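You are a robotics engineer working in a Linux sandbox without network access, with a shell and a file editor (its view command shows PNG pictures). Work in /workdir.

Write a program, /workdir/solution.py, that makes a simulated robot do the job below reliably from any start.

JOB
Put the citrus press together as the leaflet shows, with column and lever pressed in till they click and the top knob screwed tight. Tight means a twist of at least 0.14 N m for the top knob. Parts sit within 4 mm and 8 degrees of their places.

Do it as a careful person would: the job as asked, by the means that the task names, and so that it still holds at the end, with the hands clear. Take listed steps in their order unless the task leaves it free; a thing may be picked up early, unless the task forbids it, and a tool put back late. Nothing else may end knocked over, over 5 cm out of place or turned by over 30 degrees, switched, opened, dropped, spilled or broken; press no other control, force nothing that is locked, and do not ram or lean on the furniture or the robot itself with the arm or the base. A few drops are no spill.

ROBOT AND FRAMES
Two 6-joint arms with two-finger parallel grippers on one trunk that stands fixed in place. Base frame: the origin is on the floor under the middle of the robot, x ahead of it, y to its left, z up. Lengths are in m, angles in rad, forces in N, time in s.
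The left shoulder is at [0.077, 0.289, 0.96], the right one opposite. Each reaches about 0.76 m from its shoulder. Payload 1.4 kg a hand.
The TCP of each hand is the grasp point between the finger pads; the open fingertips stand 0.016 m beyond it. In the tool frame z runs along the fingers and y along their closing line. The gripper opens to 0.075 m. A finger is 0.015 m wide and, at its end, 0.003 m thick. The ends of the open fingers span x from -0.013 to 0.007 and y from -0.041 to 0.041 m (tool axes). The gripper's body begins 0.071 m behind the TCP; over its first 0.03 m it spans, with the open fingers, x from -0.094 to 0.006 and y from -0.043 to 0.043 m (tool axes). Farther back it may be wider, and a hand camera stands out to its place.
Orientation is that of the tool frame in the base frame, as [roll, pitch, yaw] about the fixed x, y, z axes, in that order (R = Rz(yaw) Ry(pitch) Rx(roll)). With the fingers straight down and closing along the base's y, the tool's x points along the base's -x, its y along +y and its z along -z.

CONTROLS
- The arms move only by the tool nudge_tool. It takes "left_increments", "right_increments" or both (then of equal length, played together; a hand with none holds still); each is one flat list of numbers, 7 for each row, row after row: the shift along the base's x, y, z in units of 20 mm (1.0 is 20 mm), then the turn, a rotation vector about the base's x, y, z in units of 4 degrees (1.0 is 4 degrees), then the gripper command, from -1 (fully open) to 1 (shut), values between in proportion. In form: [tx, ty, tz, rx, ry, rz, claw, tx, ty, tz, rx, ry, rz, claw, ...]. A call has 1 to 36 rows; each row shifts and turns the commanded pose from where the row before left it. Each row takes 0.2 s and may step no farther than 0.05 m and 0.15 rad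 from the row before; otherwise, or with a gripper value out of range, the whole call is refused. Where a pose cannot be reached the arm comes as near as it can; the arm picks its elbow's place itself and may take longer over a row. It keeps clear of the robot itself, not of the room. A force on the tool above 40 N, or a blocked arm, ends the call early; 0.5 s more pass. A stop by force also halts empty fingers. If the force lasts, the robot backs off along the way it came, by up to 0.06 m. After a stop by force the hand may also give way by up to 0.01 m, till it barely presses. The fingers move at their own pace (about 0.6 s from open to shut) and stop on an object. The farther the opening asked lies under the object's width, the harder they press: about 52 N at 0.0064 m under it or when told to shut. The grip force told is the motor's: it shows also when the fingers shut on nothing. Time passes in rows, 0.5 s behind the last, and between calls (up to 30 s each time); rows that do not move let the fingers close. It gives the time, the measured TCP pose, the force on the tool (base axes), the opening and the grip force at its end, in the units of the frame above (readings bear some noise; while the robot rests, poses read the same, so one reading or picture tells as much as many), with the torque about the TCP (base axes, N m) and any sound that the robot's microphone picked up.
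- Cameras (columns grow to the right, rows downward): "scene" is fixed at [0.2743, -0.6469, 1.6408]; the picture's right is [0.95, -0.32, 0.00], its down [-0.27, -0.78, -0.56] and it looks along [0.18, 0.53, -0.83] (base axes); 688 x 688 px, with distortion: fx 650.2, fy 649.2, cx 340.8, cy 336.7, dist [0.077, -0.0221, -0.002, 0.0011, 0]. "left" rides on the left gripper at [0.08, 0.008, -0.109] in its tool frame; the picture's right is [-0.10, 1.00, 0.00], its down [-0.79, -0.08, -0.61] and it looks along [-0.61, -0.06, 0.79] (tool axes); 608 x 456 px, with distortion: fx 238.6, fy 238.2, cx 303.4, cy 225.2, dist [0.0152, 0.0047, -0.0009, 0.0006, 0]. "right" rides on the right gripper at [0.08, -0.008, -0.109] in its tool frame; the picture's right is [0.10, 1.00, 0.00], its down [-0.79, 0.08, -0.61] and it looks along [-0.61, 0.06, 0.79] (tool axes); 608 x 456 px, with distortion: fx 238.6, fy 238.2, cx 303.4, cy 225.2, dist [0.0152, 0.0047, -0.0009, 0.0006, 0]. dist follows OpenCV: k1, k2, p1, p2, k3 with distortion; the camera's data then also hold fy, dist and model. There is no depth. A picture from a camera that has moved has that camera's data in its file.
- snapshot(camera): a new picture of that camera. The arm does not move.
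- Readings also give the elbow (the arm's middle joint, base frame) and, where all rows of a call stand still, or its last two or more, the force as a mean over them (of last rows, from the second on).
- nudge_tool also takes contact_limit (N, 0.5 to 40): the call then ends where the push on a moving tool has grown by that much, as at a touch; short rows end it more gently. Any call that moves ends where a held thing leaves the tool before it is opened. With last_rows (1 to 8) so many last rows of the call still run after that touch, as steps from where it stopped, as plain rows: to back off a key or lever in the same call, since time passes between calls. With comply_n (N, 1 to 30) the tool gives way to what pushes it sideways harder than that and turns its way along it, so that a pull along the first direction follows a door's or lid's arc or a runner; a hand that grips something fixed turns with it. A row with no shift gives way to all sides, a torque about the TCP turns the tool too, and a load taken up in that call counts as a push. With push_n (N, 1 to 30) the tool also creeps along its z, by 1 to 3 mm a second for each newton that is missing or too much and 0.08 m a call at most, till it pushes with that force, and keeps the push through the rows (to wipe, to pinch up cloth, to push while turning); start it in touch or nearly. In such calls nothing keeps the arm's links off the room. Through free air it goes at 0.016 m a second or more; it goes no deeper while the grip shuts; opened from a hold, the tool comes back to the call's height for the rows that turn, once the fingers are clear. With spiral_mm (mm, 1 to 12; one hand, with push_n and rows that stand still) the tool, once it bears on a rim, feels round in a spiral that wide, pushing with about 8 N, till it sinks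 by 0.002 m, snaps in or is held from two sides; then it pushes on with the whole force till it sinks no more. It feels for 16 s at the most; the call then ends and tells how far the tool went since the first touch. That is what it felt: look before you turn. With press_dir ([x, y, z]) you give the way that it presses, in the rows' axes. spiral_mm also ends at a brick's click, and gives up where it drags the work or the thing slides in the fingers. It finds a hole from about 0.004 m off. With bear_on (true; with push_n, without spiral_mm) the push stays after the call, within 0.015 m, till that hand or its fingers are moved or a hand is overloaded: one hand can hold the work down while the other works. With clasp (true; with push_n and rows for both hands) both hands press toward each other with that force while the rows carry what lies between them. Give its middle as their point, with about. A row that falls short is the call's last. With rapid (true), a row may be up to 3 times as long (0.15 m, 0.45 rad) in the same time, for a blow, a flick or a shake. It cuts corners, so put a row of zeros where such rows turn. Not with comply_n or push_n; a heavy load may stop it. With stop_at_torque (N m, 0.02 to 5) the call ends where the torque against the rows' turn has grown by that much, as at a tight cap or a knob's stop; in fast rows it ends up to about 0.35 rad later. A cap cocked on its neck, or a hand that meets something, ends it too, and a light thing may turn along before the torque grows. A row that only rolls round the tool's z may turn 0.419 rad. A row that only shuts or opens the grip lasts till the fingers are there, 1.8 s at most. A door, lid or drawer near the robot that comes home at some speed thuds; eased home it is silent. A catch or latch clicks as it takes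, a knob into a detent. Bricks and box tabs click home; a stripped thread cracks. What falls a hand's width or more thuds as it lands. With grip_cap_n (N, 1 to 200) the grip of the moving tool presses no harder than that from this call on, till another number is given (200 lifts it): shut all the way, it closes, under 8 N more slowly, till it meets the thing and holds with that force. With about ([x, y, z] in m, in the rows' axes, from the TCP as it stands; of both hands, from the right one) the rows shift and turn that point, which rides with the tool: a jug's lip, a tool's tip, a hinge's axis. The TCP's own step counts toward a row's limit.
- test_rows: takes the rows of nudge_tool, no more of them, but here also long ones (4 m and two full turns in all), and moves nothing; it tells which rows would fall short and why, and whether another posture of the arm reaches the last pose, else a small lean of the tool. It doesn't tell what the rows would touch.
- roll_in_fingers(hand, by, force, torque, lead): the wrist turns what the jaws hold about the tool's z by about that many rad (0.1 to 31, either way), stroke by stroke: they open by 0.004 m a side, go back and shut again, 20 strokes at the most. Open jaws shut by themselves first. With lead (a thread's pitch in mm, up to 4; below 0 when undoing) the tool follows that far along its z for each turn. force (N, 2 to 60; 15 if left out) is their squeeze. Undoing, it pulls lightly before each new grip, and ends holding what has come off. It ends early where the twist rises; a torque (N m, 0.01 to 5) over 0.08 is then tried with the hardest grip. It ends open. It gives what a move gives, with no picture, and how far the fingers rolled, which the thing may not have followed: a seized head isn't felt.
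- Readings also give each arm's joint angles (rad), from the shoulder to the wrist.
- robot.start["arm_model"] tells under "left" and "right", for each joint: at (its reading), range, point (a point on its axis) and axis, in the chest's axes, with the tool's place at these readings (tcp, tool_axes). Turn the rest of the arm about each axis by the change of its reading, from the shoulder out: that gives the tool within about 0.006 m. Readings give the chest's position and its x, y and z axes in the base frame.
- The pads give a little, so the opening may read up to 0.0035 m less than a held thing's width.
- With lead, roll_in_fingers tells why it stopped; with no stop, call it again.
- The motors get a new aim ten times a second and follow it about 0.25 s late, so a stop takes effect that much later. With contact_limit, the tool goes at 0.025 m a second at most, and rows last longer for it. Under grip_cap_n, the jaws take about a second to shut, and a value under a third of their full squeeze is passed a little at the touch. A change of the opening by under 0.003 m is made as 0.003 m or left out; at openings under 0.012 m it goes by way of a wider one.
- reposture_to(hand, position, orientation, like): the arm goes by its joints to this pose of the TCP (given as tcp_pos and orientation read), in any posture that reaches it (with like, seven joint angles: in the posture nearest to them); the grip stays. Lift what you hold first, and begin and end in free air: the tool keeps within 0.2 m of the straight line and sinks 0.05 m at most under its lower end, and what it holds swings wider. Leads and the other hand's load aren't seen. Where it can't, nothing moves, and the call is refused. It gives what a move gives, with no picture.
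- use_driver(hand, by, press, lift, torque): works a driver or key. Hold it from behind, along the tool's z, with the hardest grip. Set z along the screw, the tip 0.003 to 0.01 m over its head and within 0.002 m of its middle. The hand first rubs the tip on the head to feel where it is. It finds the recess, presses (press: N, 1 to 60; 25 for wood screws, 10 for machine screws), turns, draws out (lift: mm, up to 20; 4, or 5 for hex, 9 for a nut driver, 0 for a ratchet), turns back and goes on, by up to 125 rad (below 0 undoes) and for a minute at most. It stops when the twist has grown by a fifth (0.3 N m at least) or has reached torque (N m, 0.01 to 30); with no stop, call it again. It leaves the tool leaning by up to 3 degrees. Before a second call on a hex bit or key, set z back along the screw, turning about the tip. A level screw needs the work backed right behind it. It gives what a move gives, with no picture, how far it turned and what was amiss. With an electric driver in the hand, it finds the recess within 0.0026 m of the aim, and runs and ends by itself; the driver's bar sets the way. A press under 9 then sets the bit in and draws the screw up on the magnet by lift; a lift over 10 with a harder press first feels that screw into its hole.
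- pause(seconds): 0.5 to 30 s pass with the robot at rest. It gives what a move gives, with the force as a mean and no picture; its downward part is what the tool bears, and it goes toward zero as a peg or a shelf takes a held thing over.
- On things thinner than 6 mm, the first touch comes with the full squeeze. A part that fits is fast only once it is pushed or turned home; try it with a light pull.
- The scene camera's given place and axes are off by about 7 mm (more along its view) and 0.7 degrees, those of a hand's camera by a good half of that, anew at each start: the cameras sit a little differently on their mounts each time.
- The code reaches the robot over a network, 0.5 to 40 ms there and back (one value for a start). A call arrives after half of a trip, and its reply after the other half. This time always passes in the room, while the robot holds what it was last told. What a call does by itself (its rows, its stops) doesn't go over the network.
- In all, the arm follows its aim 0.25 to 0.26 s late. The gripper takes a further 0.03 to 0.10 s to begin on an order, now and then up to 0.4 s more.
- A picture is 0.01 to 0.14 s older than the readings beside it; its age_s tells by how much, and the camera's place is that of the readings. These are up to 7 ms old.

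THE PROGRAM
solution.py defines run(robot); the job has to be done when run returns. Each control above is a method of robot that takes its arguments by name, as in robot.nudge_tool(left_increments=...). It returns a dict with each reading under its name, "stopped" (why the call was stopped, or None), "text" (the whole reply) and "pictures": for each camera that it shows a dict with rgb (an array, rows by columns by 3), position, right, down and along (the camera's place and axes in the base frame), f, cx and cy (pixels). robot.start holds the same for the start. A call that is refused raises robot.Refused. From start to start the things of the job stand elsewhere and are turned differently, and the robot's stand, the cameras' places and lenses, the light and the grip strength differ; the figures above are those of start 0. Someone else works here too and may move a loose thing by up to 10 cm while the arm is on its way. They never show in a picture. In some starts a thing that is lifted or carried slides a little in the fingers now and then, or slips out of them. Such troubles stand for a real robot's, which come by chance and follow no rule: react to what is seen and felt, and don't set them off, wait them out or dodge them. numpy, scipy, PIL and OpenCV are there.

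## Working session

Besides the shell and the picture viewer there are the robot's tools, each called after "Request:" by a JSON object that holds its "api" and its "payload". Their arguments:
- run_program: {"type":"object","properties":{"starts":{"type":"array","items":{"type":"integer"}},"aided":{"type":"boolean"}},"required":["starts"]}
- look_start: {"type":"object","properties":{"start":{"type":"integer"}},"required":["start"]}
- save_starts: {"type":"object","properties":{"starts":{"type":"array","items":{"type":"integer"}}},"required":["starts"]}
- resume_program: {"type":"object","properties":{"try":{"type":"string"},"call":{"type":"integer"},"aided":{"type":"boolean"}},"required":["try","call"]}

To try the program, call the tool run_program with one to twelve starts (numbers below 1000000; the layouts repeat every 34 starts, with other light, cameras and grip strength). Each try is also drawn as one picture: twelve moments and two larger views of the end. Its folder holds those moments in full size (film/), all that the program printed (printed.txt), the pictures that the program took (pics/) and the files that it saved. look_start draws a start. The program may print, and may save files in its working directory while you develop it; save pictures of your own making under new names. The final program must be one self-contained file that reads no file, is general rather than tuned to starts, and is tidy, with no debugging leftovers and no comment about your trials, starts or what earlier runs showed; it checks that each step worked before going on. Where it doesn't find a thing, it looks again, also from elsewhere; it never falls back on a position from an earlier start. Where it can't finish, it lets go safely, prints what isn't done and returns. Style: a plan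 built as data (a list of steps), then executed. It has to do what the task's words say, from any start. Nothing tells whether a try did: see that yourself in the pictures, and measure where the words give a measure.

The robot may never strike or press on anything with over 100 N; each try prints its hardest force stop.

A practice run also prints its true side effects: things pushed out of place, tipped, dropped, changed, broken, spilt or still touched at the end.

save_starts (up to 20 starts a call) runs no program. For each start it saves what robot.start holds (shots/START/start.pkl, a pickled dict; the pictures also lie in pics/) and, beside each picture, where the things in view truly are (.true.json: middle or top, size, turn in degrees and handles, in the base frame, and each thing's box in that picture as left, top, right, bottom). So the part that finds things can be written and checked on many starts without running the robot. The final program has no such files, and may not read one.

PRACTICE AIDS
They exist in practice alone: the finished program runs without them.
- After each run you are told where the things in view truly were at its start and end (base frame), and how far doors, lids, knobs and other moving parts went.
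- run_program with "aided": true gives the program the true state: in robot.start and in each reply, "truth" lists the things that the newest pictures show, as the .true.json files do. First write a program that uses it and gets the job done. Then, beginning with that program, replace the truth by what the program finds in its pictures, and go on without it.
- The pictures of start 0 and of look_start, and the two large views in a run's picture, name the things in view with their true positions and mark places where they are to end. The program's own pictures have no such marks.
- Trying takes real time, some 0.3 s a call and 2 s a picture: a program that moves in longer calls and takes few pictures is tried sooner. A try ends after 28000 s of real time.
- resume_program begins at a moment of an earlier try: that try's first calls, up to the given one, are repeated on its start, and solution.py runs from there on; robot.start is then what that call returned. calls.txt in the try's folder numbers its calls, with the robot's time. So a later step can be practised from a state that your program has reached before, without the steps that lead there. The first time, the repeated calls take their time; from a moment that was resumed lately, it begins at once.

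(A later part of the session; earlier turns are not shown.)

```bash
cd /workdir; cat src/j_hands.py src/d_arm.py
```

```text
# ---------------------------------------------------------------- taking and setting down

class Hands:
    """Takes parts up, looks at them in the fingers and sets them down."""

    def __init__(self, rig):
        self.rig, self.belief = rig, rig.belief
        self.name, self.held, self.origin = None, None, None

    def reach(self, hand, tool, ignore=()):
        q = self.belief.arms[hand].joints(tool)
        if leeway(q) < 0:
            raise Snag("out of reach")
        self.rig.travel(hand, q, ignore)

    def roomiest(self, hand, tool, width):
        """The opening with which the fingers pass down to a grasp with the most room."""
        room, tools = self.rig.room(hand), np.array([raised(tool, height) for height in np.linspace(0, 0.03, 5)])

        def worth(opening):
            points, radii = gripper_balls(round(opening, 3), True)
            return min(room.to_things(placed(tools, points), radii).min(), 0.008) - 0.03 * opening

        return max((jaw_gap(width, extra) for extra in (0.01, 0.014, 0.018, 0.024)), key=worth)

    def get_ready(self, hand, opening):
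        """Get the other arm out of the way, and set the empty fingers to an opening where they meet nothing in doing so."""
        rig, room = self.rig, self.rig.room(hand, alone=True)
        rig.park(other_hand(hand))
        if min(room.clearance(rig.joints(hand), width, True) for width in np.linspace(rig.opening(hand), opening, 4)) < 0.012:
            rig.park(hand)
        rig.jaws(hand, opening, 200)
        if rig.opening(hand) > opening + 0.004:
            rig.jaws(hand, FULL_OPEN)
            raise Snag("something is between the fingers")

    def pinch(self, name, leg, force):
        """Bring the fingers round a part, looking on the way, and shut them."""
        rig, belief, hand = self.rig, self.belief, leg.hand

        def grasp(height=0.0):
            return raised(askew(belief.pose(name) @ leg.variant @ leg.grasp, leg.skew), height)

        self.get_ready(hand, FULL_OPEN if leg.skew else self.roomiest(hand, grasp(), leg.width))
        self.reach(hand, grasp(PICK_RISE))
        for height, margin, within in ((0.025, 3.0, 0.002), (0.0, 1.0, 0.0015)):
            belief.loosen(name, spread_of((margin, margin, 0), (0, 0, margin * (PARTS[name].turns < 9))))
            fit = rig.look(hand, [name]).get(name)
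            if fit and fit.seen > 30 and fit.support < 0.4 * PARTS[name].crisp:
                raise Snag(f"the {name} is not where it was")
            ended = rig.slide(hand, grasp(height))
            if ended:
                raise Snag(ended)
            rig.settle(hand, grasp(height), within, 0.0015 + height / 5, tries=3)
        if gap(rig.tool(hand), grasp())[0] > 0.005:
            raise Snag(f"the fingers do not get round the {name}")
        rig.jaws(hand, 0.0, force)
        if not max(leg.width - 0.005, 0.0005) < rig.opening(hand) < leg.width + (0.025 if leg.skew else 0.003):
            raise Snag(f"the fingers did not close on the {name}")

    def drag(self, name, leg):
        """Slide a thing over the table to the leg's goal."""
        rig, belief, hand = self.rig, self.belief, leg.hand
        self.pinch(name, leg, 200)
        start, lay = rig.tool(hand), belief.pose(name)
        rig.slide(hand, leg.goal @ inv(lay) @ start, 0.006)
        belief.put(name, shift(*(rig.tool(hand) - start)[:2, 3]) @ lay, resting_doubt(name, 6, 5))
        self.free(hand)
        for camera in (hand, "scene"):
            rig.look(camera, [name])

    def shove(self, name, hand, first, last):
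        """Push a part over the table with shut fingers, which go from the first tool pose to the last."""
        rig, lay = self.rig, self.belief.pose(name)
        self.get_ready(hand, SHUT)
        self.reach(hand, raised(first, PICK_RISE))
        rig.look(hand, [name])
        first, last = shift(*(self.belief.pose(name) - lay)[:3, 3]) @ [first, last]
        rig.slide(hand, first)
        rig.settle(hand, first, 0.002, 0.0015, tries=3)
        rig.slide(hand, last, 0.004)
        rig.slide(hand, raised(last, PICK_RISE))

    def take(self, name, leg, force):
        rig, belief, hand = self.rig, self.belief, leg.hand
        self.pinch(name, leg, force)
        if leg.skew:
            leg = replace(leg, width=max(leg.width, rig.opening(hand)))
            self.see_swing(name, leg)
        self.name, self.held, self.origin = name, leg, belief.pose(name) @ leg.variant
        belief.hand_over(name, hand)
        belief.loosen(name, belief.in_fingers(name, (0.5, 3, 0.5), (3, 1, 3)))
        if not leg.skew:
            square = belief.in_fingers(name, (50, 0.3, 50), (0.7, 50, 0.7))
            belief.pin(name, hand, rig.tool(hand) @ inv(leg.variant @ leg.grasp), square)
        belief.arms[hand].mass, belief.arms[hand].wobble = PARTS[name].mass, 0.5 if leg.width > 0.008 else 5.0
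        rig.slide(hand, raised(rig.tool(hand), PICK_RISE))
        self.look_at_held()

    def see_swing(self, name, leg):
        """See how far a part that was pinched askew has swung into line."""
        view, lies, doubt = self.rig.picture(leg.hand), self.belief.pose(name), resting_doubt(name, 5, 6)
        square = lies @ leg.variant @ leg.grasp
        fits = [Fit(view, PARTS[name].mesh, askew(square, share * leg.skew) @ inv(square) @ lies, doubt) for share in (1, 0.7, 0.35, 0)]
        self.belief.put(name, level(max(fits, key=lambda fit: fit.support)), doubt)
        self.rig.study(view, [name])

    def rename(self, change):
        """The held part has turned out to lie in the fingers otherwise than was thought, by a change in its own frame."""
        self.belief.put(self.name, self.belief.local[self.name] @ change, spread_of(2, 1), self.held.hand)
        self.origin = self.origin @ inv(self.held.variant) @ change @ self.held.variant

    def holds(self):
        return self.held is not None and self.rig.opening(self.held.hand) > max(self.held.width - (0.02 if self.held.skew else 0.007), 0.0005)

    def check_hold(self):
        if not self.holds():
            raise Snag(f"the {self.name} slipped out of the fingers")

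    def look_at_held(self, others=()):
        self.check_hold()
        self.belief.loosen(self.name, self.belief.slid(self.name, 1.5))
        self.rig.look(self.held.hand, [self.name, *others])

    def tool_for(self, goal):
        self.check_hold()
        return goal @ inv(self.belief.local[self.name] @ self.held.variant)

    def set_down(self, goal):
        rig, hand, name, variant = self.rig, self.held.hand, self.name, self.held.variant
        self.reach(hand, self.tool_for(raised(goal, 0.04)))
        self.look_at_held()
        rig.slide(hand, self.tool_for(raised(goal, 0.008)))
        rig.settle(hand, self.tool_for(raised(goal, 0.005)), 0.003, 0.0015, tries=3)
        rig.slide(hand, self.tool_for(raised(goal, -0.005)), 0.004)
        self.let_go()
        self.belief.put(name, goal @ inv(variant), resting_doubt(name, 4, 4))
        self.withdraw(hand)
        rig.look(hand, [name])

    def let_go(self):
        rig, hand = self.rig, self.held.hand
        self.belief.hand_over(self.name, None)
        self.belief.arms[hand].mass = 0.0
        rig.slide(hand, rig.tool(hand))
        rig.jaws(hand, jaw_gap(self.held.width, PICK_GAP), 200)
        self.name, self.held = None, None

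    def give_up(self):
        """The held part is gone from the fingers."""
        self.belief.forget(self.name)
        self.belief.arms[self.held.hand].mass = 0.0
        self.name, self.held = None, None

    def free(self, hand):
        """Open the fingers if they are shut on something, and get them away from whatever is near."""
        rig = self.rig
        if rig.asked[hand] == 0:
            rig.jaws(hand, jaw_gap(rig.opening(hand), PICK_GAP), 200)
        if rig.room(hand, alone=True).clearance(rig.joints(hand), rig.opening(hand)) < 0.015:
            self.withdraw(hand)

    def way_out(self, hand, tool):
        """The tool pose at the end of the freest straight way out of this one, for the open fingers."""
        room, options = self.rig.room(hand), [(-1.0, tool)]
        for back, up, length in itertools.product((0, 1, 3), (0, 1), (0.03, 0.06)):
            if back or up:
                way = unit(up * UP - back * tool[:3, 2])
                tools = np.array([shift(*way * d) @ tool for d in np.linspace(0.004, length, 8)])
                q = room.arm.joints(tools)
                if leeway(q).min() > 0:
                    clear = np.minimum(room.clearance(q, self.rig.opening(hand), True), 0.02)
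                    options.append((4 * min(clear.min(), 0.004) + clear[-1] + 0.3 * clear.mean() + 0.01 * length, tools[-1]))
        return max(options, key=lambda option: option[0])[1]

    def withdraw(self, hand):
        self.rig.slide(hand, self.way_out(hand, self.rig.tool(hand)), 0.015)

    def enter(self, hand, tool, names):
        """Bring the open fingers round the first of the named parts, and look on the way."""
        local = inv(self.belief.pose(names[0])) @ tool
        self.reach(hand, self.way_out(hand, tool))
        self.rig.look(hand, names)
        self.rig.slide(hand, self.belief.pose(names[0]) @ local)

    def watch(self, hand, target, worker, anew):
        """Bring the free hand's camera to where it sees the target past the working arm, and from another side than that arm's
        camera or, when it is to look anew, than before."""
        rig = self.rig
        q, rays, aside = rig.viewpoints(hand, target, (0.17, 0.22, 0.28, 0.36))
        centres, radii = arm_balls(self.belief, worker, rig.opening(worker), loaded=False)
        lines = target + unit(rays)[:, None] * np.linspace(0.025, 0.2, 12)[:, None]
        past = np.minimum(Room.to_balls(lines, 0.0, centres, radii), 0.02)
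        known = unit(self.belief.pose((hand if anew else worker) + " camera")[:3, 3] - target)
        score = (60 * past - 6 * np.linalg.norm(rays, axis=1) - (4 if anew else 1.5) * abs(unit(rays) @ known) - 0.4 * aside
                 - 2 * abs(unit(rays)[:, 2] - 0.3) - 0.1 * np.linalg.norm(q - rig.joints(hand), axis=1))
        return rig.travel_to_best(hand, q, score)


# ---------------------------------------------------------------- the arms' geometry

SHOULDER = {"left": np.array([0.06, 0.3, 0.96]), "right": np.array([0.06, -0.3, 0.96])}
UPPER_ARM, FOREARM, FOREARM_BEND, WRIST = 0.264, np.hypot(0.245, 0.06), np.arctan2(0.245, 0.06), 0.074
FLANGE = np.array([0.044, 0.0, 0.1663])
JOINT_LOW = np.array([-2.0, -1.2, 0.46, -1.536, -1.536, -2.059])
JOINT_HIGH = np.array([2.0, 2.059, 3.054, 1.536, 1.536, 2.059])
LENS = np.array([0.08, 0.0, -0.109])
FULL_OPEN = 0.075


def turning(axis, angle):
    c, s = np.cos(angle), np.sin(angle)
    out = np.zeros(np.shape(angle) + (3, 3))
    i, j = (axis + 1) % 3, (axis + 2) % 3
    out[..., axis, axis], out[..., i, i], out[..., j, j], out[..., j, i], out[..., i, j] = 1, c, c, s, -s
    return out


def skeleton(hand, q):
    """For joint angles of any batch shape: the places of shoulder, elbow and wrist joints, two link axes and the tool."""
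    q = np.moveaxis(np.asarray(q, float), -1, 0)
    swing = turning(2, q[0])
    fore = q[1] + q[2] - np.pi / 2
    pitched = swing @ turning(1, fore + q[3])

    def leaning(angle):
        return swing[..., 0] * np.sin(angle)[..., None] + UP * np.cos(angle)[..., None]

    shoulder = SHOULDER[hand] + 0.02 * swing[..., 0]
    elbow = shoulder + UPPER_ARM * leaning(q[1])
    wrist = elbow + FOREARM * leaning(fore + FOREARM_BEND)
    knuckle = wrist + WRIST * pitched[..., 0]
    tool = np.zeros(q.shape[1:] + (4, 4))
    tool[..., :3, :3] = pitched @ turning(2, q[4]) @ turning(0, q[5]) @ turning(1, np.pi / 2)
    tool[..., :3, 3], tool[..., 3, 3] = knuckle + tool[..., :3, :3] @ FLANGE, 1
    return shoulder, elbow, wrist, knuckle, leaning(fore), pitched[..., 2], tool


def forward(hand, q):
    return skeleton(hand, q)[-1]


def backward(hand, tool):
    """The joint angles for tool poses of any batch shape; NaN where the arm is too short."""
    axes = tool[..., :3, :3]
    x, y, z = np.moveaxis(tool[..., :3, 3] - axes @ FLANGE - SHOULDER[hand], -1, 0)
    swing = np.arctan2(y, x)
    local = turning(2, -swing) @ axes
    yaw = np.arcsin(np.clip(local[..., 1, 2], -1, 1))
    pitch = np.arctan2(-local[..., 2, 2], local[..., 0, 2])
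    roll = np.arctan2(local[..., 1, 0], local[..., 1, 1])
    out, up = np.hypot(x, y) - 0.02 - WRIST * np.cos(pitch), z + WRIST * np.sin(pitch)
    cosine = (out * out + up * up - UPPER_ARM ** 2 - FOREARM ** 2) / (2 * UPPER_ARM * FOREARM)
    bend = np.arccos(np.where(abs(cosine) <= 1, cosine, np.nan))
    lift = np.arctan2(out, up) - np.arctan2(FOREARM * np.sin(bend), UPPER_ARM + FOREARM * np.cos(bend))
    elbow = bend - FOREARM_BEND + np.pi / 2
    return np.stack([swing, lift, elbow, wrap(pitch - lift - elbow + np.pi / 2), yaw, roll], -1)


def leeway(q):
    """How far the tightest joint is from its stop; negative where the pose can't be taken."""
    return np.nan_to_num(np.minimum(q - JOINT_LOW, JOINT_HIGH - q).min(-1), nan=-1.0)


def jacobian(hand, q):
    tools = forward(hand, q + np.vstack([np.zeros(6), np.eye(6) * 1e-5]))
    return np.array([twist_between(tools[0], T) for T in tools[1:]]).T / 1e-5


def aimed(azimuth, tilt):
    """Tool axes with the fingers down, leaning out by the tilt toward the azimuth; the camera is on the near side."""
    return turning(2, azimuth) @ turning(1, -np.asarray(tilt)) * [-1, 1, -1]


def placed(tool, points):
    """Points given in the tool frame, for tool poses of any batch shape."""
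    return points @ np.swapaxes(tool[..., :3, :3], -1, -2) + tool[..., None, :3, 3]


def link_balls(hand, q):
    """Balls that cover the links from the shoulder to the gripper's motor: centres and radii."""
    shoulder, elbow, wrist, knuckle, fore, yaw_axis, tool = skeleton(hand, q)
    crook = elbow + 0.055 * fore
    balls = [(shoulder + (elbow - shoulder) * u, 0.045) for u in np.linspace(0, 1, 7)]
    balls += [(crook + (wrist - crook) * u, 0.04) for u in np.linspace(0, 1, 7)]
    balls += [(knuckle + yaw_axis * d, 0.039) for d in (0.0, 0.035, 0.07)] + [((wrist + knuckle) / 2 + yaw_axis * 0.035, 0.042)]
    balls += [(knuckle + tool[..., :3, 2] * d, 0.037) for d in (0.025, 0.05)]
    return np.stack([c for c, _ in balls], -2), np.array([r for _, r in balls])


def holding_torques(hand, q, load):
    """What gravity asks of the joints, with a load in kg at the fingers."""
    shoulder, elbow, wrist, knuckle, _, yaw_axis, tool = skeleton(hand, q)
    pitch_axis = turning(2, q[..., 0])[..., 1]
    masses = [(1.3, (shoulder + elbow) / 2), (1.0, (elbow + wrist) / 2), (0.5, (wrist + knuckle) / 2),
              (0.9, knuckle + 0.056 * tool[..., :3, 2]), (load, tool[..., :3, 3])]
    torques = [sum(m * (np.cross(at - joint, -9.81 * UP) * axis).sum(-1) for m, at in masses[i:]) for i, (joint, axis)
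               in enumerate([(shoulder, pitch_axis), (elbow, pitch_axis), (wrist, pitch_axis), (knuckle, yaw_axis)])]
    return np.stack([0 * torques[0], *torques, 0 * torques[0]], -1)


def nominal_mount(hand):
    side = 1 if hand == "left" else -1
    along = unit(np.array([-0.6093, -0.0598 * side, 0.7907]))
    down = unit(np.cross(along, (-0.0976 * side, 0.9952, 0)))
    return pose(LENS + (0, 0.008 * side, 0), np.c_[np.cross(down, along), down, along])


def finger_outline(z):
    """At a depth along the fingers (mm): the rear edge's x, and how far the inner and outer faces stand off."""
    depths = (-67, -49, -42, -30, -11, 16)
    return (np.interp(z, depths, values) for values in
            ((-93, -93, -70, -49, -27.6, -5.4), (5.2, 4.2, 3.5, 2.3, 0.5, 0), (25, 24, 20.4, 15.3, 7.3, 2.6)))


def finger_points(depths):
    points = []
    for z in depths:
        rear, inner, outer = finger_outline(z)
        for u in np.linspace(0, 1, 4 if z > 8 else 6 if z > -8 else 8):
            points += [(6.8 + u * (rear - 6.8), y, z) for y in (inner, outer + u * (inner + 2.6 - outer))]
    return np.array(points) * MM


@lru_cache(None)
def gripper_balls(opening, fine):
    """Points on the fingers, the gripper's body, its slides and its camera in the tool frame, and a radius for each."""
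    finger = finger_points((16, 12.5, 9, 5, 1, -3, -8, -13, -19, -26, -34, -42, -49, -60) if fine else (16, 2, -25, -49))
    finger = (finger if fine else finger[np.r_[0:2, 6:10, 18:22, 34:38, 50:52]]) + (0, opening / 2, 0)
    wide = max(0.043, opening / 2 + 0.025)
    body = [(x, y, -0.071) for x in np.linspace(-0.094, 0.006, 11 if fine else 3) for y in np.linspace(-0.043, 0.043, 11 if fine else 7)]
    body += [(x, y, z) for x in (-0.094, -0.044, 0.006) for y in (-wide, -0.02, 0, 0.02, wide) for z in (-0.075, -0.101)[:1 + fine]]
    body += [(x, y, -0.062) for x in (-0.094, -0.079, -0.009, 0.006) for y in np.linspace(-0.5, 0.5, 9 * fine) * opening]
    mount = nominal_mount("left")
    camera = carry(mount, list(itertools.product((-0.011, 0.011), (-0.011, 0.011), (-0.025, -0.003))))
    camera = np.vstack([camera, camera * (1, -1, 1)])
    bar = [(x, 0, -0.124) for x in np.linspace(0, 0.085, 7)]
    points = np.vstack([finger, finger * (1, -1, 1), body, camera, bar])
    return points, np.r_[np.zeros(len(points) - 23), np.full(16, 0.003), np.full(7, 0.009)]
```

```bash
cd /workdir; cat src/g_ways.py
```

```text
# ---------------------------------------------------------------- choosing grasps

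PICK_RISE, PICK_GAP, DROP_GAP = 0.05, 0.014, 0.010
SHOVE, SHUT = 0.06, 0.001
SKEWS = np.array([-48, -36, -24, -12, 12, 24, 36, 48]) * DEG


def jaw_gap(width, extra):
    return min(FULL_OPEN, width + extra)


def nearer_first(spot):
    return sorted(HANDS, key=lambda hand: np.linalg.norm(SHOULDER[hand] - spot))


def raised(T, height):
    return shift(z=height) @ T


def askew(tools, angles):
    """Tool poses turned about the upright through the middle of their pads."""
    turn, out = turning(2, angles), tools.copy()
    pads = 0.008 * tools[..., :3, 2]
    out[..., :3, :3] = turn @ tools[..., :3, :3]
    out[..., :3, 3] += pads - (turn @ pads[..., None])[..., 0]
    return out


def tightness(clearance, daring):
    return np.where(clearance > 0.002 - 0.003 * daring, 2 * np.maximum(1 - clearance / 0.014, 0) ** 2, np.inf)


def table_cost(grasps, widths, poses, extra, daring):
    """For each grasp and each pose of a part: the cost of coming close to the table. Fingers may point no higher than level."""
    levels, back = np.unique(np.round(poses[:, 2], 5), axis=0, return_inverse=True)
    lowest = np.zeros((len(grasps), len(levels)))
    for row, (grasp, width) in enumerate(zip(grasps, widths)):
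        points, radii = gripper_balls(round(jaw_gap(width, extra), 3), True)
        lowest[row] = ((levels[:, :3] @ carry(grasp, points).T - radii).min(1) + levels[:, 3]) * (levels @ grasp[:, 2] < 0.1)
    return tightness(lowest - TABLE_TOP, daring)[:, back.ravel()]


class Access:
    """What it costs one hand to go straight down to a part with each of some grasps, for each of some poses of the part.
    With skews, the hand comes turned by each of them as well, and the part is to swing into line as the fingers close.
    The more daring, the less room is asked for, at the joints' stops and round the hand."""

    def __init__(self, room, grasps, widths, poses, rise, extra, daring, spare=0.06, skews=(0.0,)):
        self.room, self.grasps, self.widths, self.extra, self.daring = room, grasps, widths, extra, daring
        self.poses, self.skews = np.tile(poses, (len(skews), 1, 1)), np.repeat(skews, len(poses))
        self.heights = np.linspace(0, rise, 3 + int(rise / 0.04))
        self.cost = np.full((len(grasps), len(self.poses)), np.inf)
        self.stage = np.zeros(self.cost.shape, np.int8)
        self.low = table_cost(grasps, widths, self.poses, extra, daring)
        able = np.isfinite(self.low)
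        for rows, columns in (part.T for part in np.array_split(np.argwhere(able), 1 + able.sum() // 10000)):
            q = self.postures(rows, columns, self.heights[[0, len(self.heights) // 2, -1]])
            room_left = leeway(q).min(1)
            awkward = 3 * np.maximum(0.35 - room_left, 0) + 0.1 * np.nan_to_num(q[:, 0, 4:] ** 2).sum(1)
            awkward += self.low[rows, columns] + 2 * abs(self.skews[columns]) + 0.7 * (self.skews[columns] != 0)
            self.cost[rows, columns] = np.where(room_left > spare - 0.05 * daring, awkward, np.inf)

    def best_column(self, row):
        return np.where(self.stage[row] == 2, self.cost[row], np.inf).argmin()

    def postures(self, rows, columns, heights):
        tools = askew(self.poses[columns] @ self.grasps[rows], self.skews[columns])
        return self.room.arm.joints(tools[:, None] + heights[:, None, None] * np.outer(np.eye(4)[2], np.eye(4)[3]))

    def firm_up(self, rows, columns):
        """Take these entries one stage further: a rough look at the lowest pose first, then a close one along the way."""
        stages = np.where(np.isfinite(self.cost[rows, columns]), self.stage[rows, columns], 2)
        stages[(stages == 1) & (np.cumsum(stages == 1) > 40)] = 2
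        for width, fine in itertools.product(np.unique(self.widths[rows]), (0, 1)):
            chosen = (self.widths[rows] == width) & (stages == fine)
            at = rows[chosen], columns[chosen]
            if chosen.any():
                q = self.postures(*at, self.heights if fine else self.heights[:1])
                price = tightness(self.room.clearance(q, jaw_gap(width, self.extra), bool(fine)).min(1), self.daring)
                self.cost[at] += np.maximum(price - self.low[at], 0) if fine else np.where(np.isinf(price), np.inf, 0)
                self.stage[at] += 1


def cheapest_grasps(price, accesses, count=1):
    """The grasps with the least total cost over the accesses, fully checked, as rows and their totals."""
    for impatience in np.linspace(0, 2, 100) ** 2:
        costs = [access.cost + impatience * (access.stage < 2) for access in accesses]
        total = price + sum(cost.min(1) for cost in costs)
        rows = np.argsort(total)[:400]
        rows = rows[np.isfinite(total[rows])]
        columns = [cost[rows].argmin(1) for cost in costs]
        checked = np.all([access.stage[rows, at] == 2 for access, at in zip(accesses, columns)], 0)
        if checked[:count].all():
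            break
        for access, at in zip(accesses, columns):
            access.firm_up(rows, at)
    return rows[checked][:count], total[rows[checked][:count]]


@dataclass
class Leg:
    """One carry. The grasp is the tool's pose in the part's frame turned by `variant`, and so is the goal."""
    hand: str
    grasp: np.ndarray
    width: float
    variant: np.ndarray
    goal: np.ndarray
    cost: float
    final: bool
    skew: float = 0.0


class Ways:
    """The ways to get one part to its seat: at once, or by way of a free spot on the table. What is `coming` will stand in
    the way by the time the part goes onto its seat."""

    def __init__(self, belief, name, seat, rise, area, held=None, shunned=(), coming=(), daring=0):
        self.belief, self.part, self.seat, self.area, self.coming = belief, PARTS[name], seat, area, coming
        self.rise, self.held, self.lies, self.daring = rise, held, belief.pose(name), daring
        self.grasps, price, self.widths = self.part.grasps
        self.price = price + sum(0.5 * (self.widths == leg.width) * (abs(self.grasps - leg.grasp).max((1, 2)) < 0.3)
                                 for leg in shunned)
        self.in_hand = held and inv(belief.local[name] @ held.variant)

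    def room(self, hand, later=False):
        return Room(self.belief, hand, [self.part.name], coming=self.coming if later else ())

    def picks(self, later=False):
        return [Access(self.room(hand, later), self.grasps, self.widths, self.lies @ self.part.alike, PICK_RISE, PICK_GAP,
                       self.daring - later) for hand in HANDS]

    def skewed_picks(self):
        if self.part.turns > 4 and abs(self.lies[2, 2]) > 0.9:
            return []
        return [Access(Room(self.belief, hand), self.grasps, self.widths, self.lies @ self.part.alike, PICK_RISE, FULL_OPEN,
                       self.daring, 0.02, SKEWS) for hand in HANDS]

    @cached_property
    def sources(self):
        return [] if self.held else self.picks()

    @cached_property
    def sinks(self):
        return [Access(self.room(hand, True), self.grasps, self.widths, self.seat @ self.part.alike, self.rise, DROP_GAP,
                       self.daring) for hand in HANDS]

    def least_cost(self, accesses):
        return min((cost for access in accesses for cost in cheapest_grasps(self.price, [access])[1]), default=np.inf)

    def gets_cut_off(self):
        """Whether the part will be out of reach, or nearly, once that which is coming stands there."""
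        later = self.least_cost(self.picks(True))
        return later > 2.5 and min(self.least_cost(self.sources) + 0.7, 9) < later

    def best(self, direct=True):
        """The cheapest first leg; the more roundabout ways are thought of only while there is no good one."""
        options = [lambda: direct and self.direct(), lambda: self.by_table(self.sources, self.part.rest)]
        if not self.held:
            options.append(lambda: self.by_table(self.skewed_picks(), self.part.rest))
        if self.part.turns <= 4:
            options += [lambda rest=rest: self.by_table(self.sources, rest) for rest in self.part.falls[1:]]
        legs = []
        for rank, option in enumerate(options):
            if min((leg.cost for leg in legs), default=np.inf) > 3 + rank:
                legs += filter(None, [option()])
        return min(legs, key=lambda leg: leg.cost, default=None)

    def leg(self, source, row, goal, cost, final):
        if self.held:
            return Leg(self.held.hand, self.in_hand, self.held.width, self.held.variant, goal, cost, final)
        column = source.best_column(row)
        return Leg(source.room.arm.hand, self.grasps[row], self.widths[row], self.part.alike[column % len(self.part.alike)],
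                   goal, cost, final, source.skews[column])

    def held_access(self, poses, rise, spare):
        return Access(self.room(self.held.hand), self.in_hand[None], np.array([self.held.width]), poses, rise, DROP_GAP,
                      self.daring, spare)

    def direct(self):
        if self.held:
            sink = self.held_access(self.seat @ self.part.alike, self.rise, 0.02)
            options = [(None, sink, cheapest_grasps(np.zeros(1), [sink]))]
        else:
            options = [(*ends, cheapest_grasps(self.price, ends)) for ends in zip(self.sources, self.sinks)]
        legs = [self.leg(source, row, sink.poses[sink.best_column(row)], cost, True)
                for source, sink, found in options for row, cost in zip(*found)]
        return min(legs, key=lambda leg: leg.cost, default=None)

    def spots(self, rest, count=260):
        """Poses in which the part can rest clear of all else, each in several like variants, and a cost for each."""
        chance, room = np.random.default_rng(2), self.room("left", True)
        low, high = self.area.min(0), self.area.max(0)
        outline = carry(rest, self.part.hull[::3])
        middle = shift(*-carry(rest, self.part.balance)[:2])
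        spots, costs = [], []
        for _ in range(12 * count):
            spot = shift(*chance.uniform(low, high), TABLE_TOP) @ rot_z(chance.uniform(-np.pi, np.pi)) @ middle
            points = carry(spot, outline)
            if all(cv2.pointPolygonTest(self.area, tuple(p), False) > 0 for p in points[::5, :2]):
                free = room.to_things(points)
                if free > 0.02:
                    spots.append(spot @ rest)
                    costs.append(25 * (0.05 - free))
            if len(spots) == count:
                break
        variants = self.part.alike[::max(1, self.part.turns // 12)]
        return np.reshape(spots, (-1, 1, 4, 4)) @ variants, np.array(costs)

    def by_table(self, sources, rest):
        spots, crowding = self.spots(rest)
        if not len(spots):
            return None
        poses = spots.reshape(-1, 4, 4)

        def onward(end, later, rise, extra):
            low = table_cost(self.grasps, self.widths, spots[0], extra, self.daring).min(1)
            rows, price = cheapest_grasps(self.price + low, [end], 120)
            room = self.room(end.room.arm.hand, later)
            return end, rows, price - low[rows], Access(room, self.grasps[rows], self.widths[rows], poses, rise, extra, self.daring)

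        firsts = ([(None, [0], np.zeros(1), self.held_access(poses, 0.04, 0.06))] if self.held else
                  [onward(source, False, 0.04, DROP_GAP) for source in sources])
        seconds = [onward(sink, True, PICK_RISE, PICK_GAP) for sink in self.sinks]
        sides = [[option for option in side if len(option[1])] for side in (firsts, seconds)]
        if not all(sides):
            return None
        for impatience in np.linspace(0, 2, 80) ** 2:
            tables = [np.vstack([price[:, None] + access.cost + impatience * (2 - access.stage) / 2 for _, _, price, access in side])
                      for side in sides]
            tables = [table.reshape(len(table), len(spots), -1) for table in tables]
            total = crowding + sum(table.min((0, 2)) for table in tables)
            ranked = np.argsort(total)[:60]
            ranked = ranked[np.isfinite(total[ranked])]
            if not len(ranked):
                return None
            sure, chosen = True, []
            for side, table in zip(sides, tables):
                lines, variant = np.divmod(table[:, ranked].transpose(1, 0, 2).reshape(len(ranked), -1).argmin(1), spots.shape[1])
                columns = ranked * spots.shape[1] + variant
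                for end, rows, _, access in side:
                    mine = (lines >= 0) & (lines < len(rows))
                    if mine[0]:
                        sure &= access.stage[lines[0], columns[0]] == 2
                        chosen.append((end, rows[lines[0]], poses[columns[0]]))
                    access.firm_up(lines[mine], columns[mine])
                    lines = lines - len(rows)
            if sure:
                return self.leg(*chosen[0], total[ranked[0]] + 1, False)
        return None


def best_shove(belief, name, area, chance):
    """How to push a part to where it lies freer and farther inside the area: the hand, and the tool's first and last pose."""
    lies, others = belief.pose(name), Room(belief, "left", [name])
    points, middle, options = carry(lies, PARTS[name].hull), carry(lies, PARTS[name].balance), []
    for way in turning(2, np.arange(12) * np.pi / 6)[:, 0]:
        now, halfway, then = (others.to_things(points + way * run) for run in (0, SHOVE / 2, SHOVE))
        inward = np.diff([cv2.pointPolygonTest(area, tuple((middle + way * run)[:2]), True) for run in (0, SHOVE)])[0]
        if min(halfway, then) >= min(now, 0.005):
            options.append((then + 0.5 * inward + chance.uniform(0, 0.008), way))
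    turn, tilt, roll, back, high = np.array(list(itertools.product(
        np.arange(-60, 61, 20) * DEG, np.array([0, 15, 30, 40, 50, 55, 60, 65]) * DEG, np.arange(-90, 91, 45) * DEG,
        (0.003, 0.008, 0.014, 0.022), (0.3, 0.5, 0.7)))).T
    for (_, way), hand in itertools.product(sorted(options, key=lambda option: -option[0])[:5], nearer_first(middle)):
        section = points[abs(np.cross(way, points - middle)[:, 2]) < 0.009]
        tips = middle + way * (((section - middle) @ way).min() - back)[:, None]
        tips[:, 2] = TABLE_TOP + high * min(section[:, 2].max() - TABLE_TOP, 0.03)
        tools = np.tile(np.eye(4), (len(tips), 1, 1))
        tools[:, :3, :3] = aimed(np.arctan2(*(middle - SHOULDER[hand])[1::-1]) + turn, tilt) @ turning(2, roll)
        tools[:, :3, 3] = tips - 0.016 * tools[:, :3, 2]
        stations = [shift(*move) @ tools for move in (PICK_RISE * UP, 0.02 * UP, 0.006 * UP, way * SHOVE / 2, way * SHOVE)]
        q = belief.arms[hand].joints(np.stack(stations, 1))
        able = np.flatnonzero(leeway(q).min(1) > 0.06)
        clear = np.minimum(Room(belief, hand).clearance(q[able, :3], SHUT, True).min(1),
                           Room(belief, hand, [name]).clearance(q[able, 3:], SHUT, True).min(1))
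        cost = tightness(clear, 0.5) + 1.5 * high[able] + 20 * back[able] + 3 * np.maximum(0.25 - leeway(q[able]).min(1), 0)
        if np.isfinite(cost).any():
            return hand, tools[able[cost.argmin()]], stations[-1][able[cost.argmin()]]
    return None


@dataclass
class Sweep:
    """A grasp of an upright round part, and the headings between which the hand can swing it."""
    hand: str
    grasp: np.ndarray
    width: float
    first: float
    last: float

    def tool(self, place, angle):
        return pose(place) @ rot_z(angle) @ self.grasp


def widest_sweep(belief, name, seat):
    """The best way to turn a part clockwise, stroke by stroke, till it is down on its seat; None if there is none."""
    pace, options = 7.5 * DEG, []
    headings = np.array([pose(seat[:3, 3]) @ rot_z(k * pace) for k in range(48)])
    for hand in HANDS:
        room = Room(belief, hand, [name])
        for grasp, price, width in zip(*PARTS[name].grasps):
            q = room.arm.joints(headings @ grasp)
            able = (leeway(q) > 0.13) & (abs(q[:, 4]) < 1.15) & (grasp[2, 2] < -0.1)
            tips = carry(grasp, gripper_balls(round(width, 3), True)[0])[:, 2].min()
            if price < 1.8 and tips > 0.003 and able.sum() > 2:
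                able[able] = room.clearance(q[able], jaw_gap(width, PICK_GAP)) > 0.004
                runs = ndimage.label(np.r_[able, able])[0]
                run = np.flatnonzero(runs == np.bincount(runs[runs > 0], minlength=2).argmax())[:40]
                if able.sum() > 2 and len(run) > 2:
                    merit = np.log(len(run)) - 0.5 * price + 100 * min(tips, 0.006)
                    options.append((merit, Sweep(hand, grasp, width, run[-1] * pace, run[0] * pace)))
    return max(options, key=lambda option: option[0], default=(0, None))[1]
```

```bash
cd /workdir; cat src/k_fitter.py
```

```text
# ---------------------------------------------------------------- mounting

@dataclass
class Handle:
    """Where a standing part is pinched to press it in: a height on it, the point of the tool that goes there, the opening."""
    height: float
    point: tuple
    opening: float


@dataclass
class Step:
    """A part goes onto its host. It meets the host `entry` above its seat, is brought in `rise` above it and comes to rest at
    `rest` before it is pressed in by its handle or screwed down."""
    part: str
    host: str
    entry: float
    rise: float
    rest: float = 0.0
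    grip: float = 200
    handle: Handle = None
    screwed: bool = False


class Fitter:
    def __init__(self, rig):
        self.rig, self.belief, self.hands, self.finder = rig, rig.belief, Hands(rig), Finder(rig)
        self.area, self.clicks_before, self.tried = None, 0, []

    def stand_back(self):
        """Put back what is still held, and get both hands clear."""
        rig, hands = self.rig, self.hands
        with suppress(Snag):
            if hands.holds():
                hands.set_down(hands.origin)
        for hand in HANDS:
            with suppress(Snag):
                if not (hands.holds() and hands.held.hand == hand):
                    hands.free(hand)
                    rig.park(hand)

    def carry_out(self, action, step):
        """Do one entry of the plan, and after a snag take stock and try anew."""
        self.tried, snagged = [], False
        for _ in range(ATTEMPTS):
            try:
                if snagged:
                    self.take_stock(step)
                return action(self, step)
            except Snag as snag:
                print(f"{step.part}: {snag}")
                log('SNAG',snag)
                snagged = True
        raise Snag(f"the {step.part} gives too much trouble")

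    def survey(self, _):
        """Find all things, and learn how the arms' readings are off."""
        self.finder.search()
        for hand in HANDS:
            self.finder.calibrate(hand)
        self.area = cv2.convexHull(np.vstack([carry(self.belief.pose(step.part), PARTS[step.part].hull)[:, :2]
                                              for step in (BASE, *STEPS)]).astype(np.float32))[:, 0]

    def draw_near(self, step):
        """Slide the base a little toward the nearer arm if its socket is at the edge of reach."""
        self.get_bearings(step)
        part, lies = PARTS[step.part], self.belief.pose(step.part)
        hand = nearer_first(lies[:3, 3])[0]
        way, room = (SHOULDER[hand] - lies[:3, 3]) * (1, 1, 0), Room(self.belief, hand, [step.part])
        goal = shift(*DRAWN * unit(way)) @ lies
        if np.linalg.norm(way) > FAR and room.to_things(carry(goal, part.hull)) > 0.008:
            grasps, price, widths = part.grasps
            ends = [Access(room, grasps, widths, T[None], PICK_RISE, PICK_GAP, 0) for T in (lies, goal)]
            for row, cost in zip(*cheapest_grasps(price, ends)):
                self.hands.drag(step.part, Leg(hand, grasps[row], widths[row], UPRIGHT, goal, cost, True))

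    def bring_near(self, step):
        """Move a part to a free spot if those that go on before it would cut it off."""
        coming = [(PARTS[before.part], self.seat(before)) for before in STEPS[:STEPS.index(step)]]

        def ways():
            return Ways(self.belief, step.part, self.seat(step), step.rise, self.area, self.hands.held, self.tried, coming)

        self.finder.search()
        leg = not self.hands.held and ways().gets_cut_off() and ways().best(direct=False)
        if leg:
            self.tried.append(leg)
            self.hands.take(step.part, leg, step.grip)
        if self.hands.held:
            leg = ways().best(direct=False)
            self.hands.set_down(leg.goal if leg else self.hands.origin)

    def fit(self, step):
        """Mount a part and make it fast."""
        self.get_bearings(step)
        if self.hands.held or not self.seated(step):
            self.mount(step)
        if step.handle and not self.clicked():
            self.press_home(step)
        if step.screwed:
            self.screw(step)
        self.belief.hand_over(step.part, step.host)

    def get_bearings(self, step):
        """Find anew whatever is no longer seen where it was."""
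        rig, belief, finder = self.rig, self.belief, self.finder
        rig.look("scene")
        if rig.missed["base"] > 1:
            finder.find_base(finder.tour([], ()))
        if not self.hands.held:
            finder.search()
            for name in belief.parts(None):
                if rig.missed[name] > 1 and name != "base" and not (name == step.part and self.seated(step)):
                    spot = carry(belief.pose(name), PARTS[name].mesh.centre)
                    log('doubted',name)
                    belief.forget(name)
                    finder.search(finder.close_ups(spot))

    def take_stock(self, step):
        """After a snag: get the hands free and find out where the part has got to."""
        rig, hands, belief, name = self.rig, self.hands, self.belief, step.part
        for hand in HANDS:
            rig.anchor(hand)
        if hands.holds():
            return rig.park(other_hand(hands.held.hand))
        last = belief.pose(name) if name in belief.local else None
        if hands.held:
            hands.give_up()
        for hand in HANDS:
            hands.free(hand)
        if step is BASE:
            return
        seat, lost = self.seat(step), last is None
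        last = raised(seat, step.entry) if lost else last
        belief.forget(name)
        on_host = np.linalg.norm(last[:2, 3] - seat[:2, 3]) < 0.05
        views = self.finder.close_ups(carry(seat, PARTS[name].mesh.centre) if on_host else
                                      np.r_[carry(last, PARTS[name].mesh.centre)[:2], TABLE_TOP + 0.02])
        heights = np.arange(step.rest, min(last[2, 3] - seat[2, 3], step.entry) + 0.012, 0.012)
        poses = [last] + [raised(seat, height) for height in heights]
        if not (on_host and self.finder.find_among(name, poses, views, 0.6 if lost else 0.72)):
            self.finder.search(views)

    def seat(self, step):
        """The pose that the part is to have, reckoned from its host."""
        host, base = PARTS[step.host], self.belief.pose("base")
        if self.belief.carrier.get(step.host) is None:
            return base @ PARTS[step.part].seat
        frame = min(self.belief.pose(step.host) @ host.alike @ inv(host.seat), key=lambda T: gap(T, base)[1])
        if host.turns > 4:
            frame = pose(self.belief.pose(step.host)[:3, 3], base[:3, :3]) @ inv(host.seat)
        return frame @ PARTS[step.part].seat

    def off_seat(self, step):
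        seat, lies = self.seat(step), self.belief.pose(step.part)
        return min((twist_between(seat, T) for T in lies @ PARTS[step.part].alike), key=lambda twist: twist[3:] @ twist[3:])

    def seated(self, step):
        off = self.off_seat(step)
        return np.linalg.norm(off[:2]) < 0.0035 and -0.004 < off[2] < step.rest + 0.0035 and np.linalg.norm(off[3:]) < 7 * DEG

    def next_leg(self, step, daring):
        held = self.hands.held
        ways = Ways(self.belief, step.part, self.seat(step), step.rise, self.area, held, self.tried, daring=daring)
        unfit = held and (held.skew or sum(leg is held for leg in self.tried) > 2)
        return (unfit and ways.best(direct=False)) or ways.best()

    def mount(self, step):
        """Take the part and bring it to its seat: by way of the table if no one grasp will do, and after a shove if none will."""
        hands = self.hands
        for _ in range(10):
            leg = self.next_leg(step, 0)
            if not leg and (hands.held or not self.tried or self.rig.chance.random() < 0.5):
                leg = self.next_leg(step, 1)
            if not (leg or hands.held):
                self.shove(step)
                continue
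            self.tried.append(hands.held or leg)
            if not hands.held:
                hands.take(step.part, leg, step.grip)
            elif not (leg and leg.final):
                hands.set_down(leg.goal if leg else hands.origin)
            else:
                try:
                    return self.insert(step, leg)
                except Snag:
                    self.draw_out(step)
                    raise
        raise Snag(f"no grasp brings the {step.part} to its seat")

    def shove(self, step):
        stroke = best_shove(self.belief, step.part, self.area, self.rig.chance)
        log('SHOVE',stroke and stroke[0])
        if stroke is None:
            raise Snag(f"no way to get at the {step.part}")
        self.hands.shove(step.part, *stroke)
        self.take_stock(step)

    def draw_out(self, step):
        """Lift a part that is still held straight off its host. A column that stood high by its stud's length is end for end."""
        rig, hands = self.rig, self.hands
        if hands.holds():
            off = self.off_seat(step)
            if np.linalg.norm(off[:2]) < 0.015 and off[2] < step.rise - 0.005:
                rig.slide(hands.held.hand, raised(rig.tool(hands.held.hand), step.rise - off[2]), 0.007)
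                if step.part == "column" and 0.009 < off[2] < 0.015:
                    hands.rename(END_FOR_END)

    def insert(self, step, leg):
        rig, hands, belief, hand, name = self.rig, self.hands, self.belief, leg.hand, step.part
        turn, helper = inv(self.seat(step)) @ leg.goal, other_hand(hand)

        def at(height):
            return hands.tool_for(raised(self.seat(step) @ turn, height))

        def height():
            return self.off_seat(step)[2]

        def sunk_to(level, pushes, guided=False):
            for force, stir in pushes:
                if rig.opening(hand) > 1.03 * pinched + 0.0005:
                    raise Snag(f"the {name} is being prised out of the fingers")
                if height() < level:
                    break
                if guided:
                    belief.unsettle(hand, spread_of(1, 0.4))
                    belief.pin(name, step.host, at(height()) @ belief.local[name], spread_of((0.6, 0.6, 50), 2))
                rig.trim(hand, -self.off_seat(step)[:3] * (1, 1, 0))
                rig.press(hand, at(height() - 0.001), force, stir, 2 + int(stir / 0.00025))
                self.trace(step, level)
            return height() < level

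        hands.reach(hand, at(step.rise))
        hands.look_at_held()
        rig.slide(hand, at(step.entry + 0.008))
        self.clicks_before, watched, pinched = rig.clicks, False, rig.opening(hand)
        for attempt in range(4):
            hands.look_at_held([step.host])
            belief.unsettle(hand, spread_of(1.2, 0.5))
            if watched:
                rig.look(helper, [name, step.host])
            watched = hands.watch(helper, carry(self.seat(step), (0, 0, step.entry + 0.005)), hand, watched) or watched
            rig.look(helper if watched else "scene", [name, step.host])
            if rig.missed["base"] > 1:
                raise Snag("the base is not where it was")
            rig.settle(hand, at(step.entry + 0.003), point=belief.local[name][:3, 3])
            rig.slide(hand, at(step.entry - 0.001), 0.002)
            self.trace(step, step.entry - 0.001)
            if sunk_to(max(step.entry - 0.006, step.rest + 0.002), [(force, stir * (1 + attempt / 2)) for force, stir in FEELING]):
                break
            rig.slide(hand, at(step.entry + 0.008))
        else:
            raise Snag(f"the {name} does not go in")
        for level in np.arange(step.rest, height() - 0.002, 0.025)[::-1]:
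            rig.slide(hand, at(level), 0.007)
            self.trace(step, level)
            if not sunk_to(level + 0.008, UNJAMMING, step.host == "column"):
                raise Snag(f"the {name} jams")
        rig.press(hand, at(step.rest), 4)
        self.trace(step, 0)
        if step.screwed:
            self.start_thread(hand, at(step.rest))
        elif step.handle:
            self.bear_down(hand, 21, 0.003)
        hands.let_go()
        hands.withdraw(hand)
        belief.loosen(name, spread_of((2, 2, 3), 1.3))
        if watched:
            rig.look(helper, [name])
        rig.look(hand, [name])
        self.trace(step, 0)
        if not self.seated(step) or rig.missed[name] > 1:
            if not (step.handle and self.clicked()):
                raise Snag(f"the {name} is not on its seat")
            belief.put(name, self.seat(step) @ turn, spread_of(1.5, 1))

    def trace(self, step, level):
        pass

    def clicked(self):
        return self.rig.clicks > self.clicks_before

    def bear_down(self, hand, most, give):
        """Push down harder and harder till a click is heard, the part slides in the fingers or the arm is strained too far."""
        rig, goal = self.rig, self.rig.tool(hand)
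        for force in np.arange(9, min(most, 0.36 / rig.strain(hand, rig.joints(hand))), 3.7):
            if self.clicked() or rig.tool(hand)[2, 3] < goal[2, 3] - give - 0.002:
                break
            rig.jab(hand, goal, force)
            log('jab',force,tw(goal,rig.tool(hand)),self.clicked())

    def press_home(self, step):
        """Pinch a part that stands loose in its socket from above, and press it in."""
        rig, hands, belief, name, handle = self.rig, self.hands, self.belief, step.part, step.handle
        spot, options = carry(belief.pose(name), (0, 0, handle.height)), []
        for hand in HANDS:
            room = rig.room(hand, alone=True)
            for tilt, turn in itertools.product(np.arange(10, 91, 5) * DEG, np.arange(-90, 91, 15) * DEG):
                axes = aimed(np.arctan2(*(spot - SHOULDER[hand])[1::-1]) + turn, tilt)
                tool = pose(spot - axes @ handle.point, axes)
                q = room.arm.joints(np.array([tool, raised(tool, 0.03)]))
                if leeway(q).min() > 0.2 and room.clearance(q, handle.opening, True).min() > 0.001:
                    options.append((rig.strain(hand, q[0]) * rig.chance.uniform(1, 1.2) + 0.001 * abs(turn), hand, tool))
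        if not options:
            raise Snag(f"no way to press the {name} in")
        _, hand, tool = min(options, key=lambda option: option[0])
        grasp = inv(belief.pose(name)) @ tool
        hands.get_ready(hand, handle.opening)
        hands.enter(hand, belief.pose(name) @ grasp, [name])
        rig.settle(hand, belief.pose(name) @ grasp, 0.001, tries=4)
        rig.jaws(hand, 0.0)
        self.bear_down(hand, 48, 0.007)
        rig.jaws(hand, handle.opening)
        hands.withdraw(hand)
        rig.look(hand, [name])
        if not self.clicked():
            raise Snag(f"the {name} does not click")

    def start_thread(self, hand, tool):
        """Turn the held knob onto its thread as far as the arm can."""
        rig, name = self.rig, self.hands.name
        axis, room = pose(self.belief.pose(name)[:3, 3]), rig.room(hand, [name])
        q = room.arm.joints(np.array([axis @ rot_z(-k * 6 * DEG) @ inv(axis) @ tool for k in range(1, 9)]))
        able = leeway(q) > 0.15
        able[able] = room.clearance(q[able], rig.opening(hand) + PICK_GAP) > 0.008
        if able[0]:
            rig.follow(hand, q[np.cumprod(able) > 0])

    def screw(self, step):
        """Run the knob down with a light grip that slips when it is home, then twist it tight with a firm one."""
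        rig, hands, belief, name = self.rig, self.hands, self.belief, step.part
        sweep = widest_sweep(belief, name, self.seat(step))
        if sweep is None:
            raise Snag(f"no way to turn the {name}")
        hand, span, wide = sweep.hand, sweep.first - sweep.last, jaw_gap(sweep.width, PICK_GAP)
        middle = sweep.first - span / 2

        def at(angle):
            return sweep.tool(belief.pose(name)[:3, 3], angle)

        def swing(end):
            start = middle + wrap(heading(rig.tool(hand) @ inv(sweep.grasp)) - middle)
            angles = np.linspace(start, end, 40)
            q = belief.arms[hand].joints(np.array([at(angle) for angle in angles]))
            way = np.r_[0, np.cumsum(np.nan_to_num(abs(np.diff(q, axis=0)).max(1)))]
            angles = np.interp(way[-1] * eased(1 + int(way[-1] / 0.12)), way, angles)
            return rig.follow(hand, belief.arms[hand].joints(np.array([at(angle) for angle in angles])))

        def regrip(end):
            rig.jaws(hand, wide, 200)
            ended = swing(end)
            if ended:
                raise Snag(ended)

        def height():
            belief.loosen(name, spread_of((0.1, 0.1, 1.5), 0.1))
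            rig.look(hand, [name])
            return self.off_seat(step)[2]

        def twisted_tight():
            start = middle + min(span / 2, 25 * DEG)
            swing(start)
            swing(start - 3 * DEG)
            idle = max(rig.twisting(hand), 0.05)
            rig.jaws(hand, 0.0, 40)
            for angle in start - np.arange(4 * DEG, min(span, 42 * DEG), 1.2 * DEG):
                if swing(angle) or rig.twisting(hand) > idle + TIGHT:
                    break
            tight = rig.twisting(hand) > idle + TIGHT
            log('tight',tight,idle,rig.twisting(hand),(start-angle)/DEG)
            regrip(middle)
            return tight

        hands.get_ready(hand, wide)
        hands.enter(hand, at(middle), [name])
        for _ in range(14):
            rig.settle(hand, at(middle), 0.0015, 0.002, tries=2)
            to_go = height() / PITCH * 2 * np.pi
            log('to go',to_go)
            if to_go < 4 and twisted_tight():
                return hands.withdraw(hand)
            swing(sweep.first)
            strokes = int(np.clip(to_go / span + 1, 1, 9 / span + 1))
            for stroke in range(strokes):
                rig.jaws(hand, 0.0, 12)
                if swing(sweep.last) or stroke == strokes - 1:
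                    break
                regrip(sweep.first)
            rig.jaws(hand, wide, 200)
            rig.look(hand, [name])
            regrip(middle)
        raise Snag(f"the {name} does not get tight")


PITCH, TIGHT, ATTEMPTS = 1.25 * MM, 0.28, 8
FAR, DRAWN = 0.635, 0.04
FEELING = [(2, 0), (3, 0), (3, 0.001), (3, 0.0015), (4, 0.002), (4, 0.0035), (6, 0.002)]
UNJAMMING = [(5, 0), (7, 0.002), (10, 0.003)]

BASE = Step("base", "table", 0.0, 0.0)
STEPS = [
    Step("column", "base", 0.027, 0.045, rest=0.001, handle=Handle(0.211, (0.003, 0, 0.012), 0.022)),
    Step("cup", "base", 0.003, 0.03, grip=20),
    Step("spacer", "column", 0.177, 0.2),
    Step("ring arm", "column", 0.137, 0.16),
    Step("funnel", "ring arm", 0.022, 0.045, grip=30),
    Step("strainer", "funnel", 0.012, 0.04, grip=25),
    Step("spring", "column", 0.11, 0.133, grip=20),
    Step("head", "column", 0.062, 0.085),
    Step("buffer", "column", 0.017, 0.04, grip=20),
    Step("knob", "column", 0.012, 0.025, rest=0.008, screwed=True),
    Step("lever", "head", 0.0206, 0.035, rest=0.001, handle=Handle(0.108, (-0.003, 0, 0.004), 0.04)),
]
PLAN = [(Fitter.survey, BASE), (Fitter.draw_near, BASE), *((Fitter.bring_near, step) for step in STEPS[1:]),
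        *((Fitter.fit, step) for step in STEPS)]


def run(robot):
    fitter, left = Fitter(Rig(robot)), list(PLAN)
    try:
        while left:
            fitter.carry_out(*left[0])
            left.pop(0)
    except Snag as snag:
        print(f"Stopped: {snag}. Not done: {', '.join(step.part for action, step in left if action is Fitter.fit)}.")
    fitter.stand_back()
```

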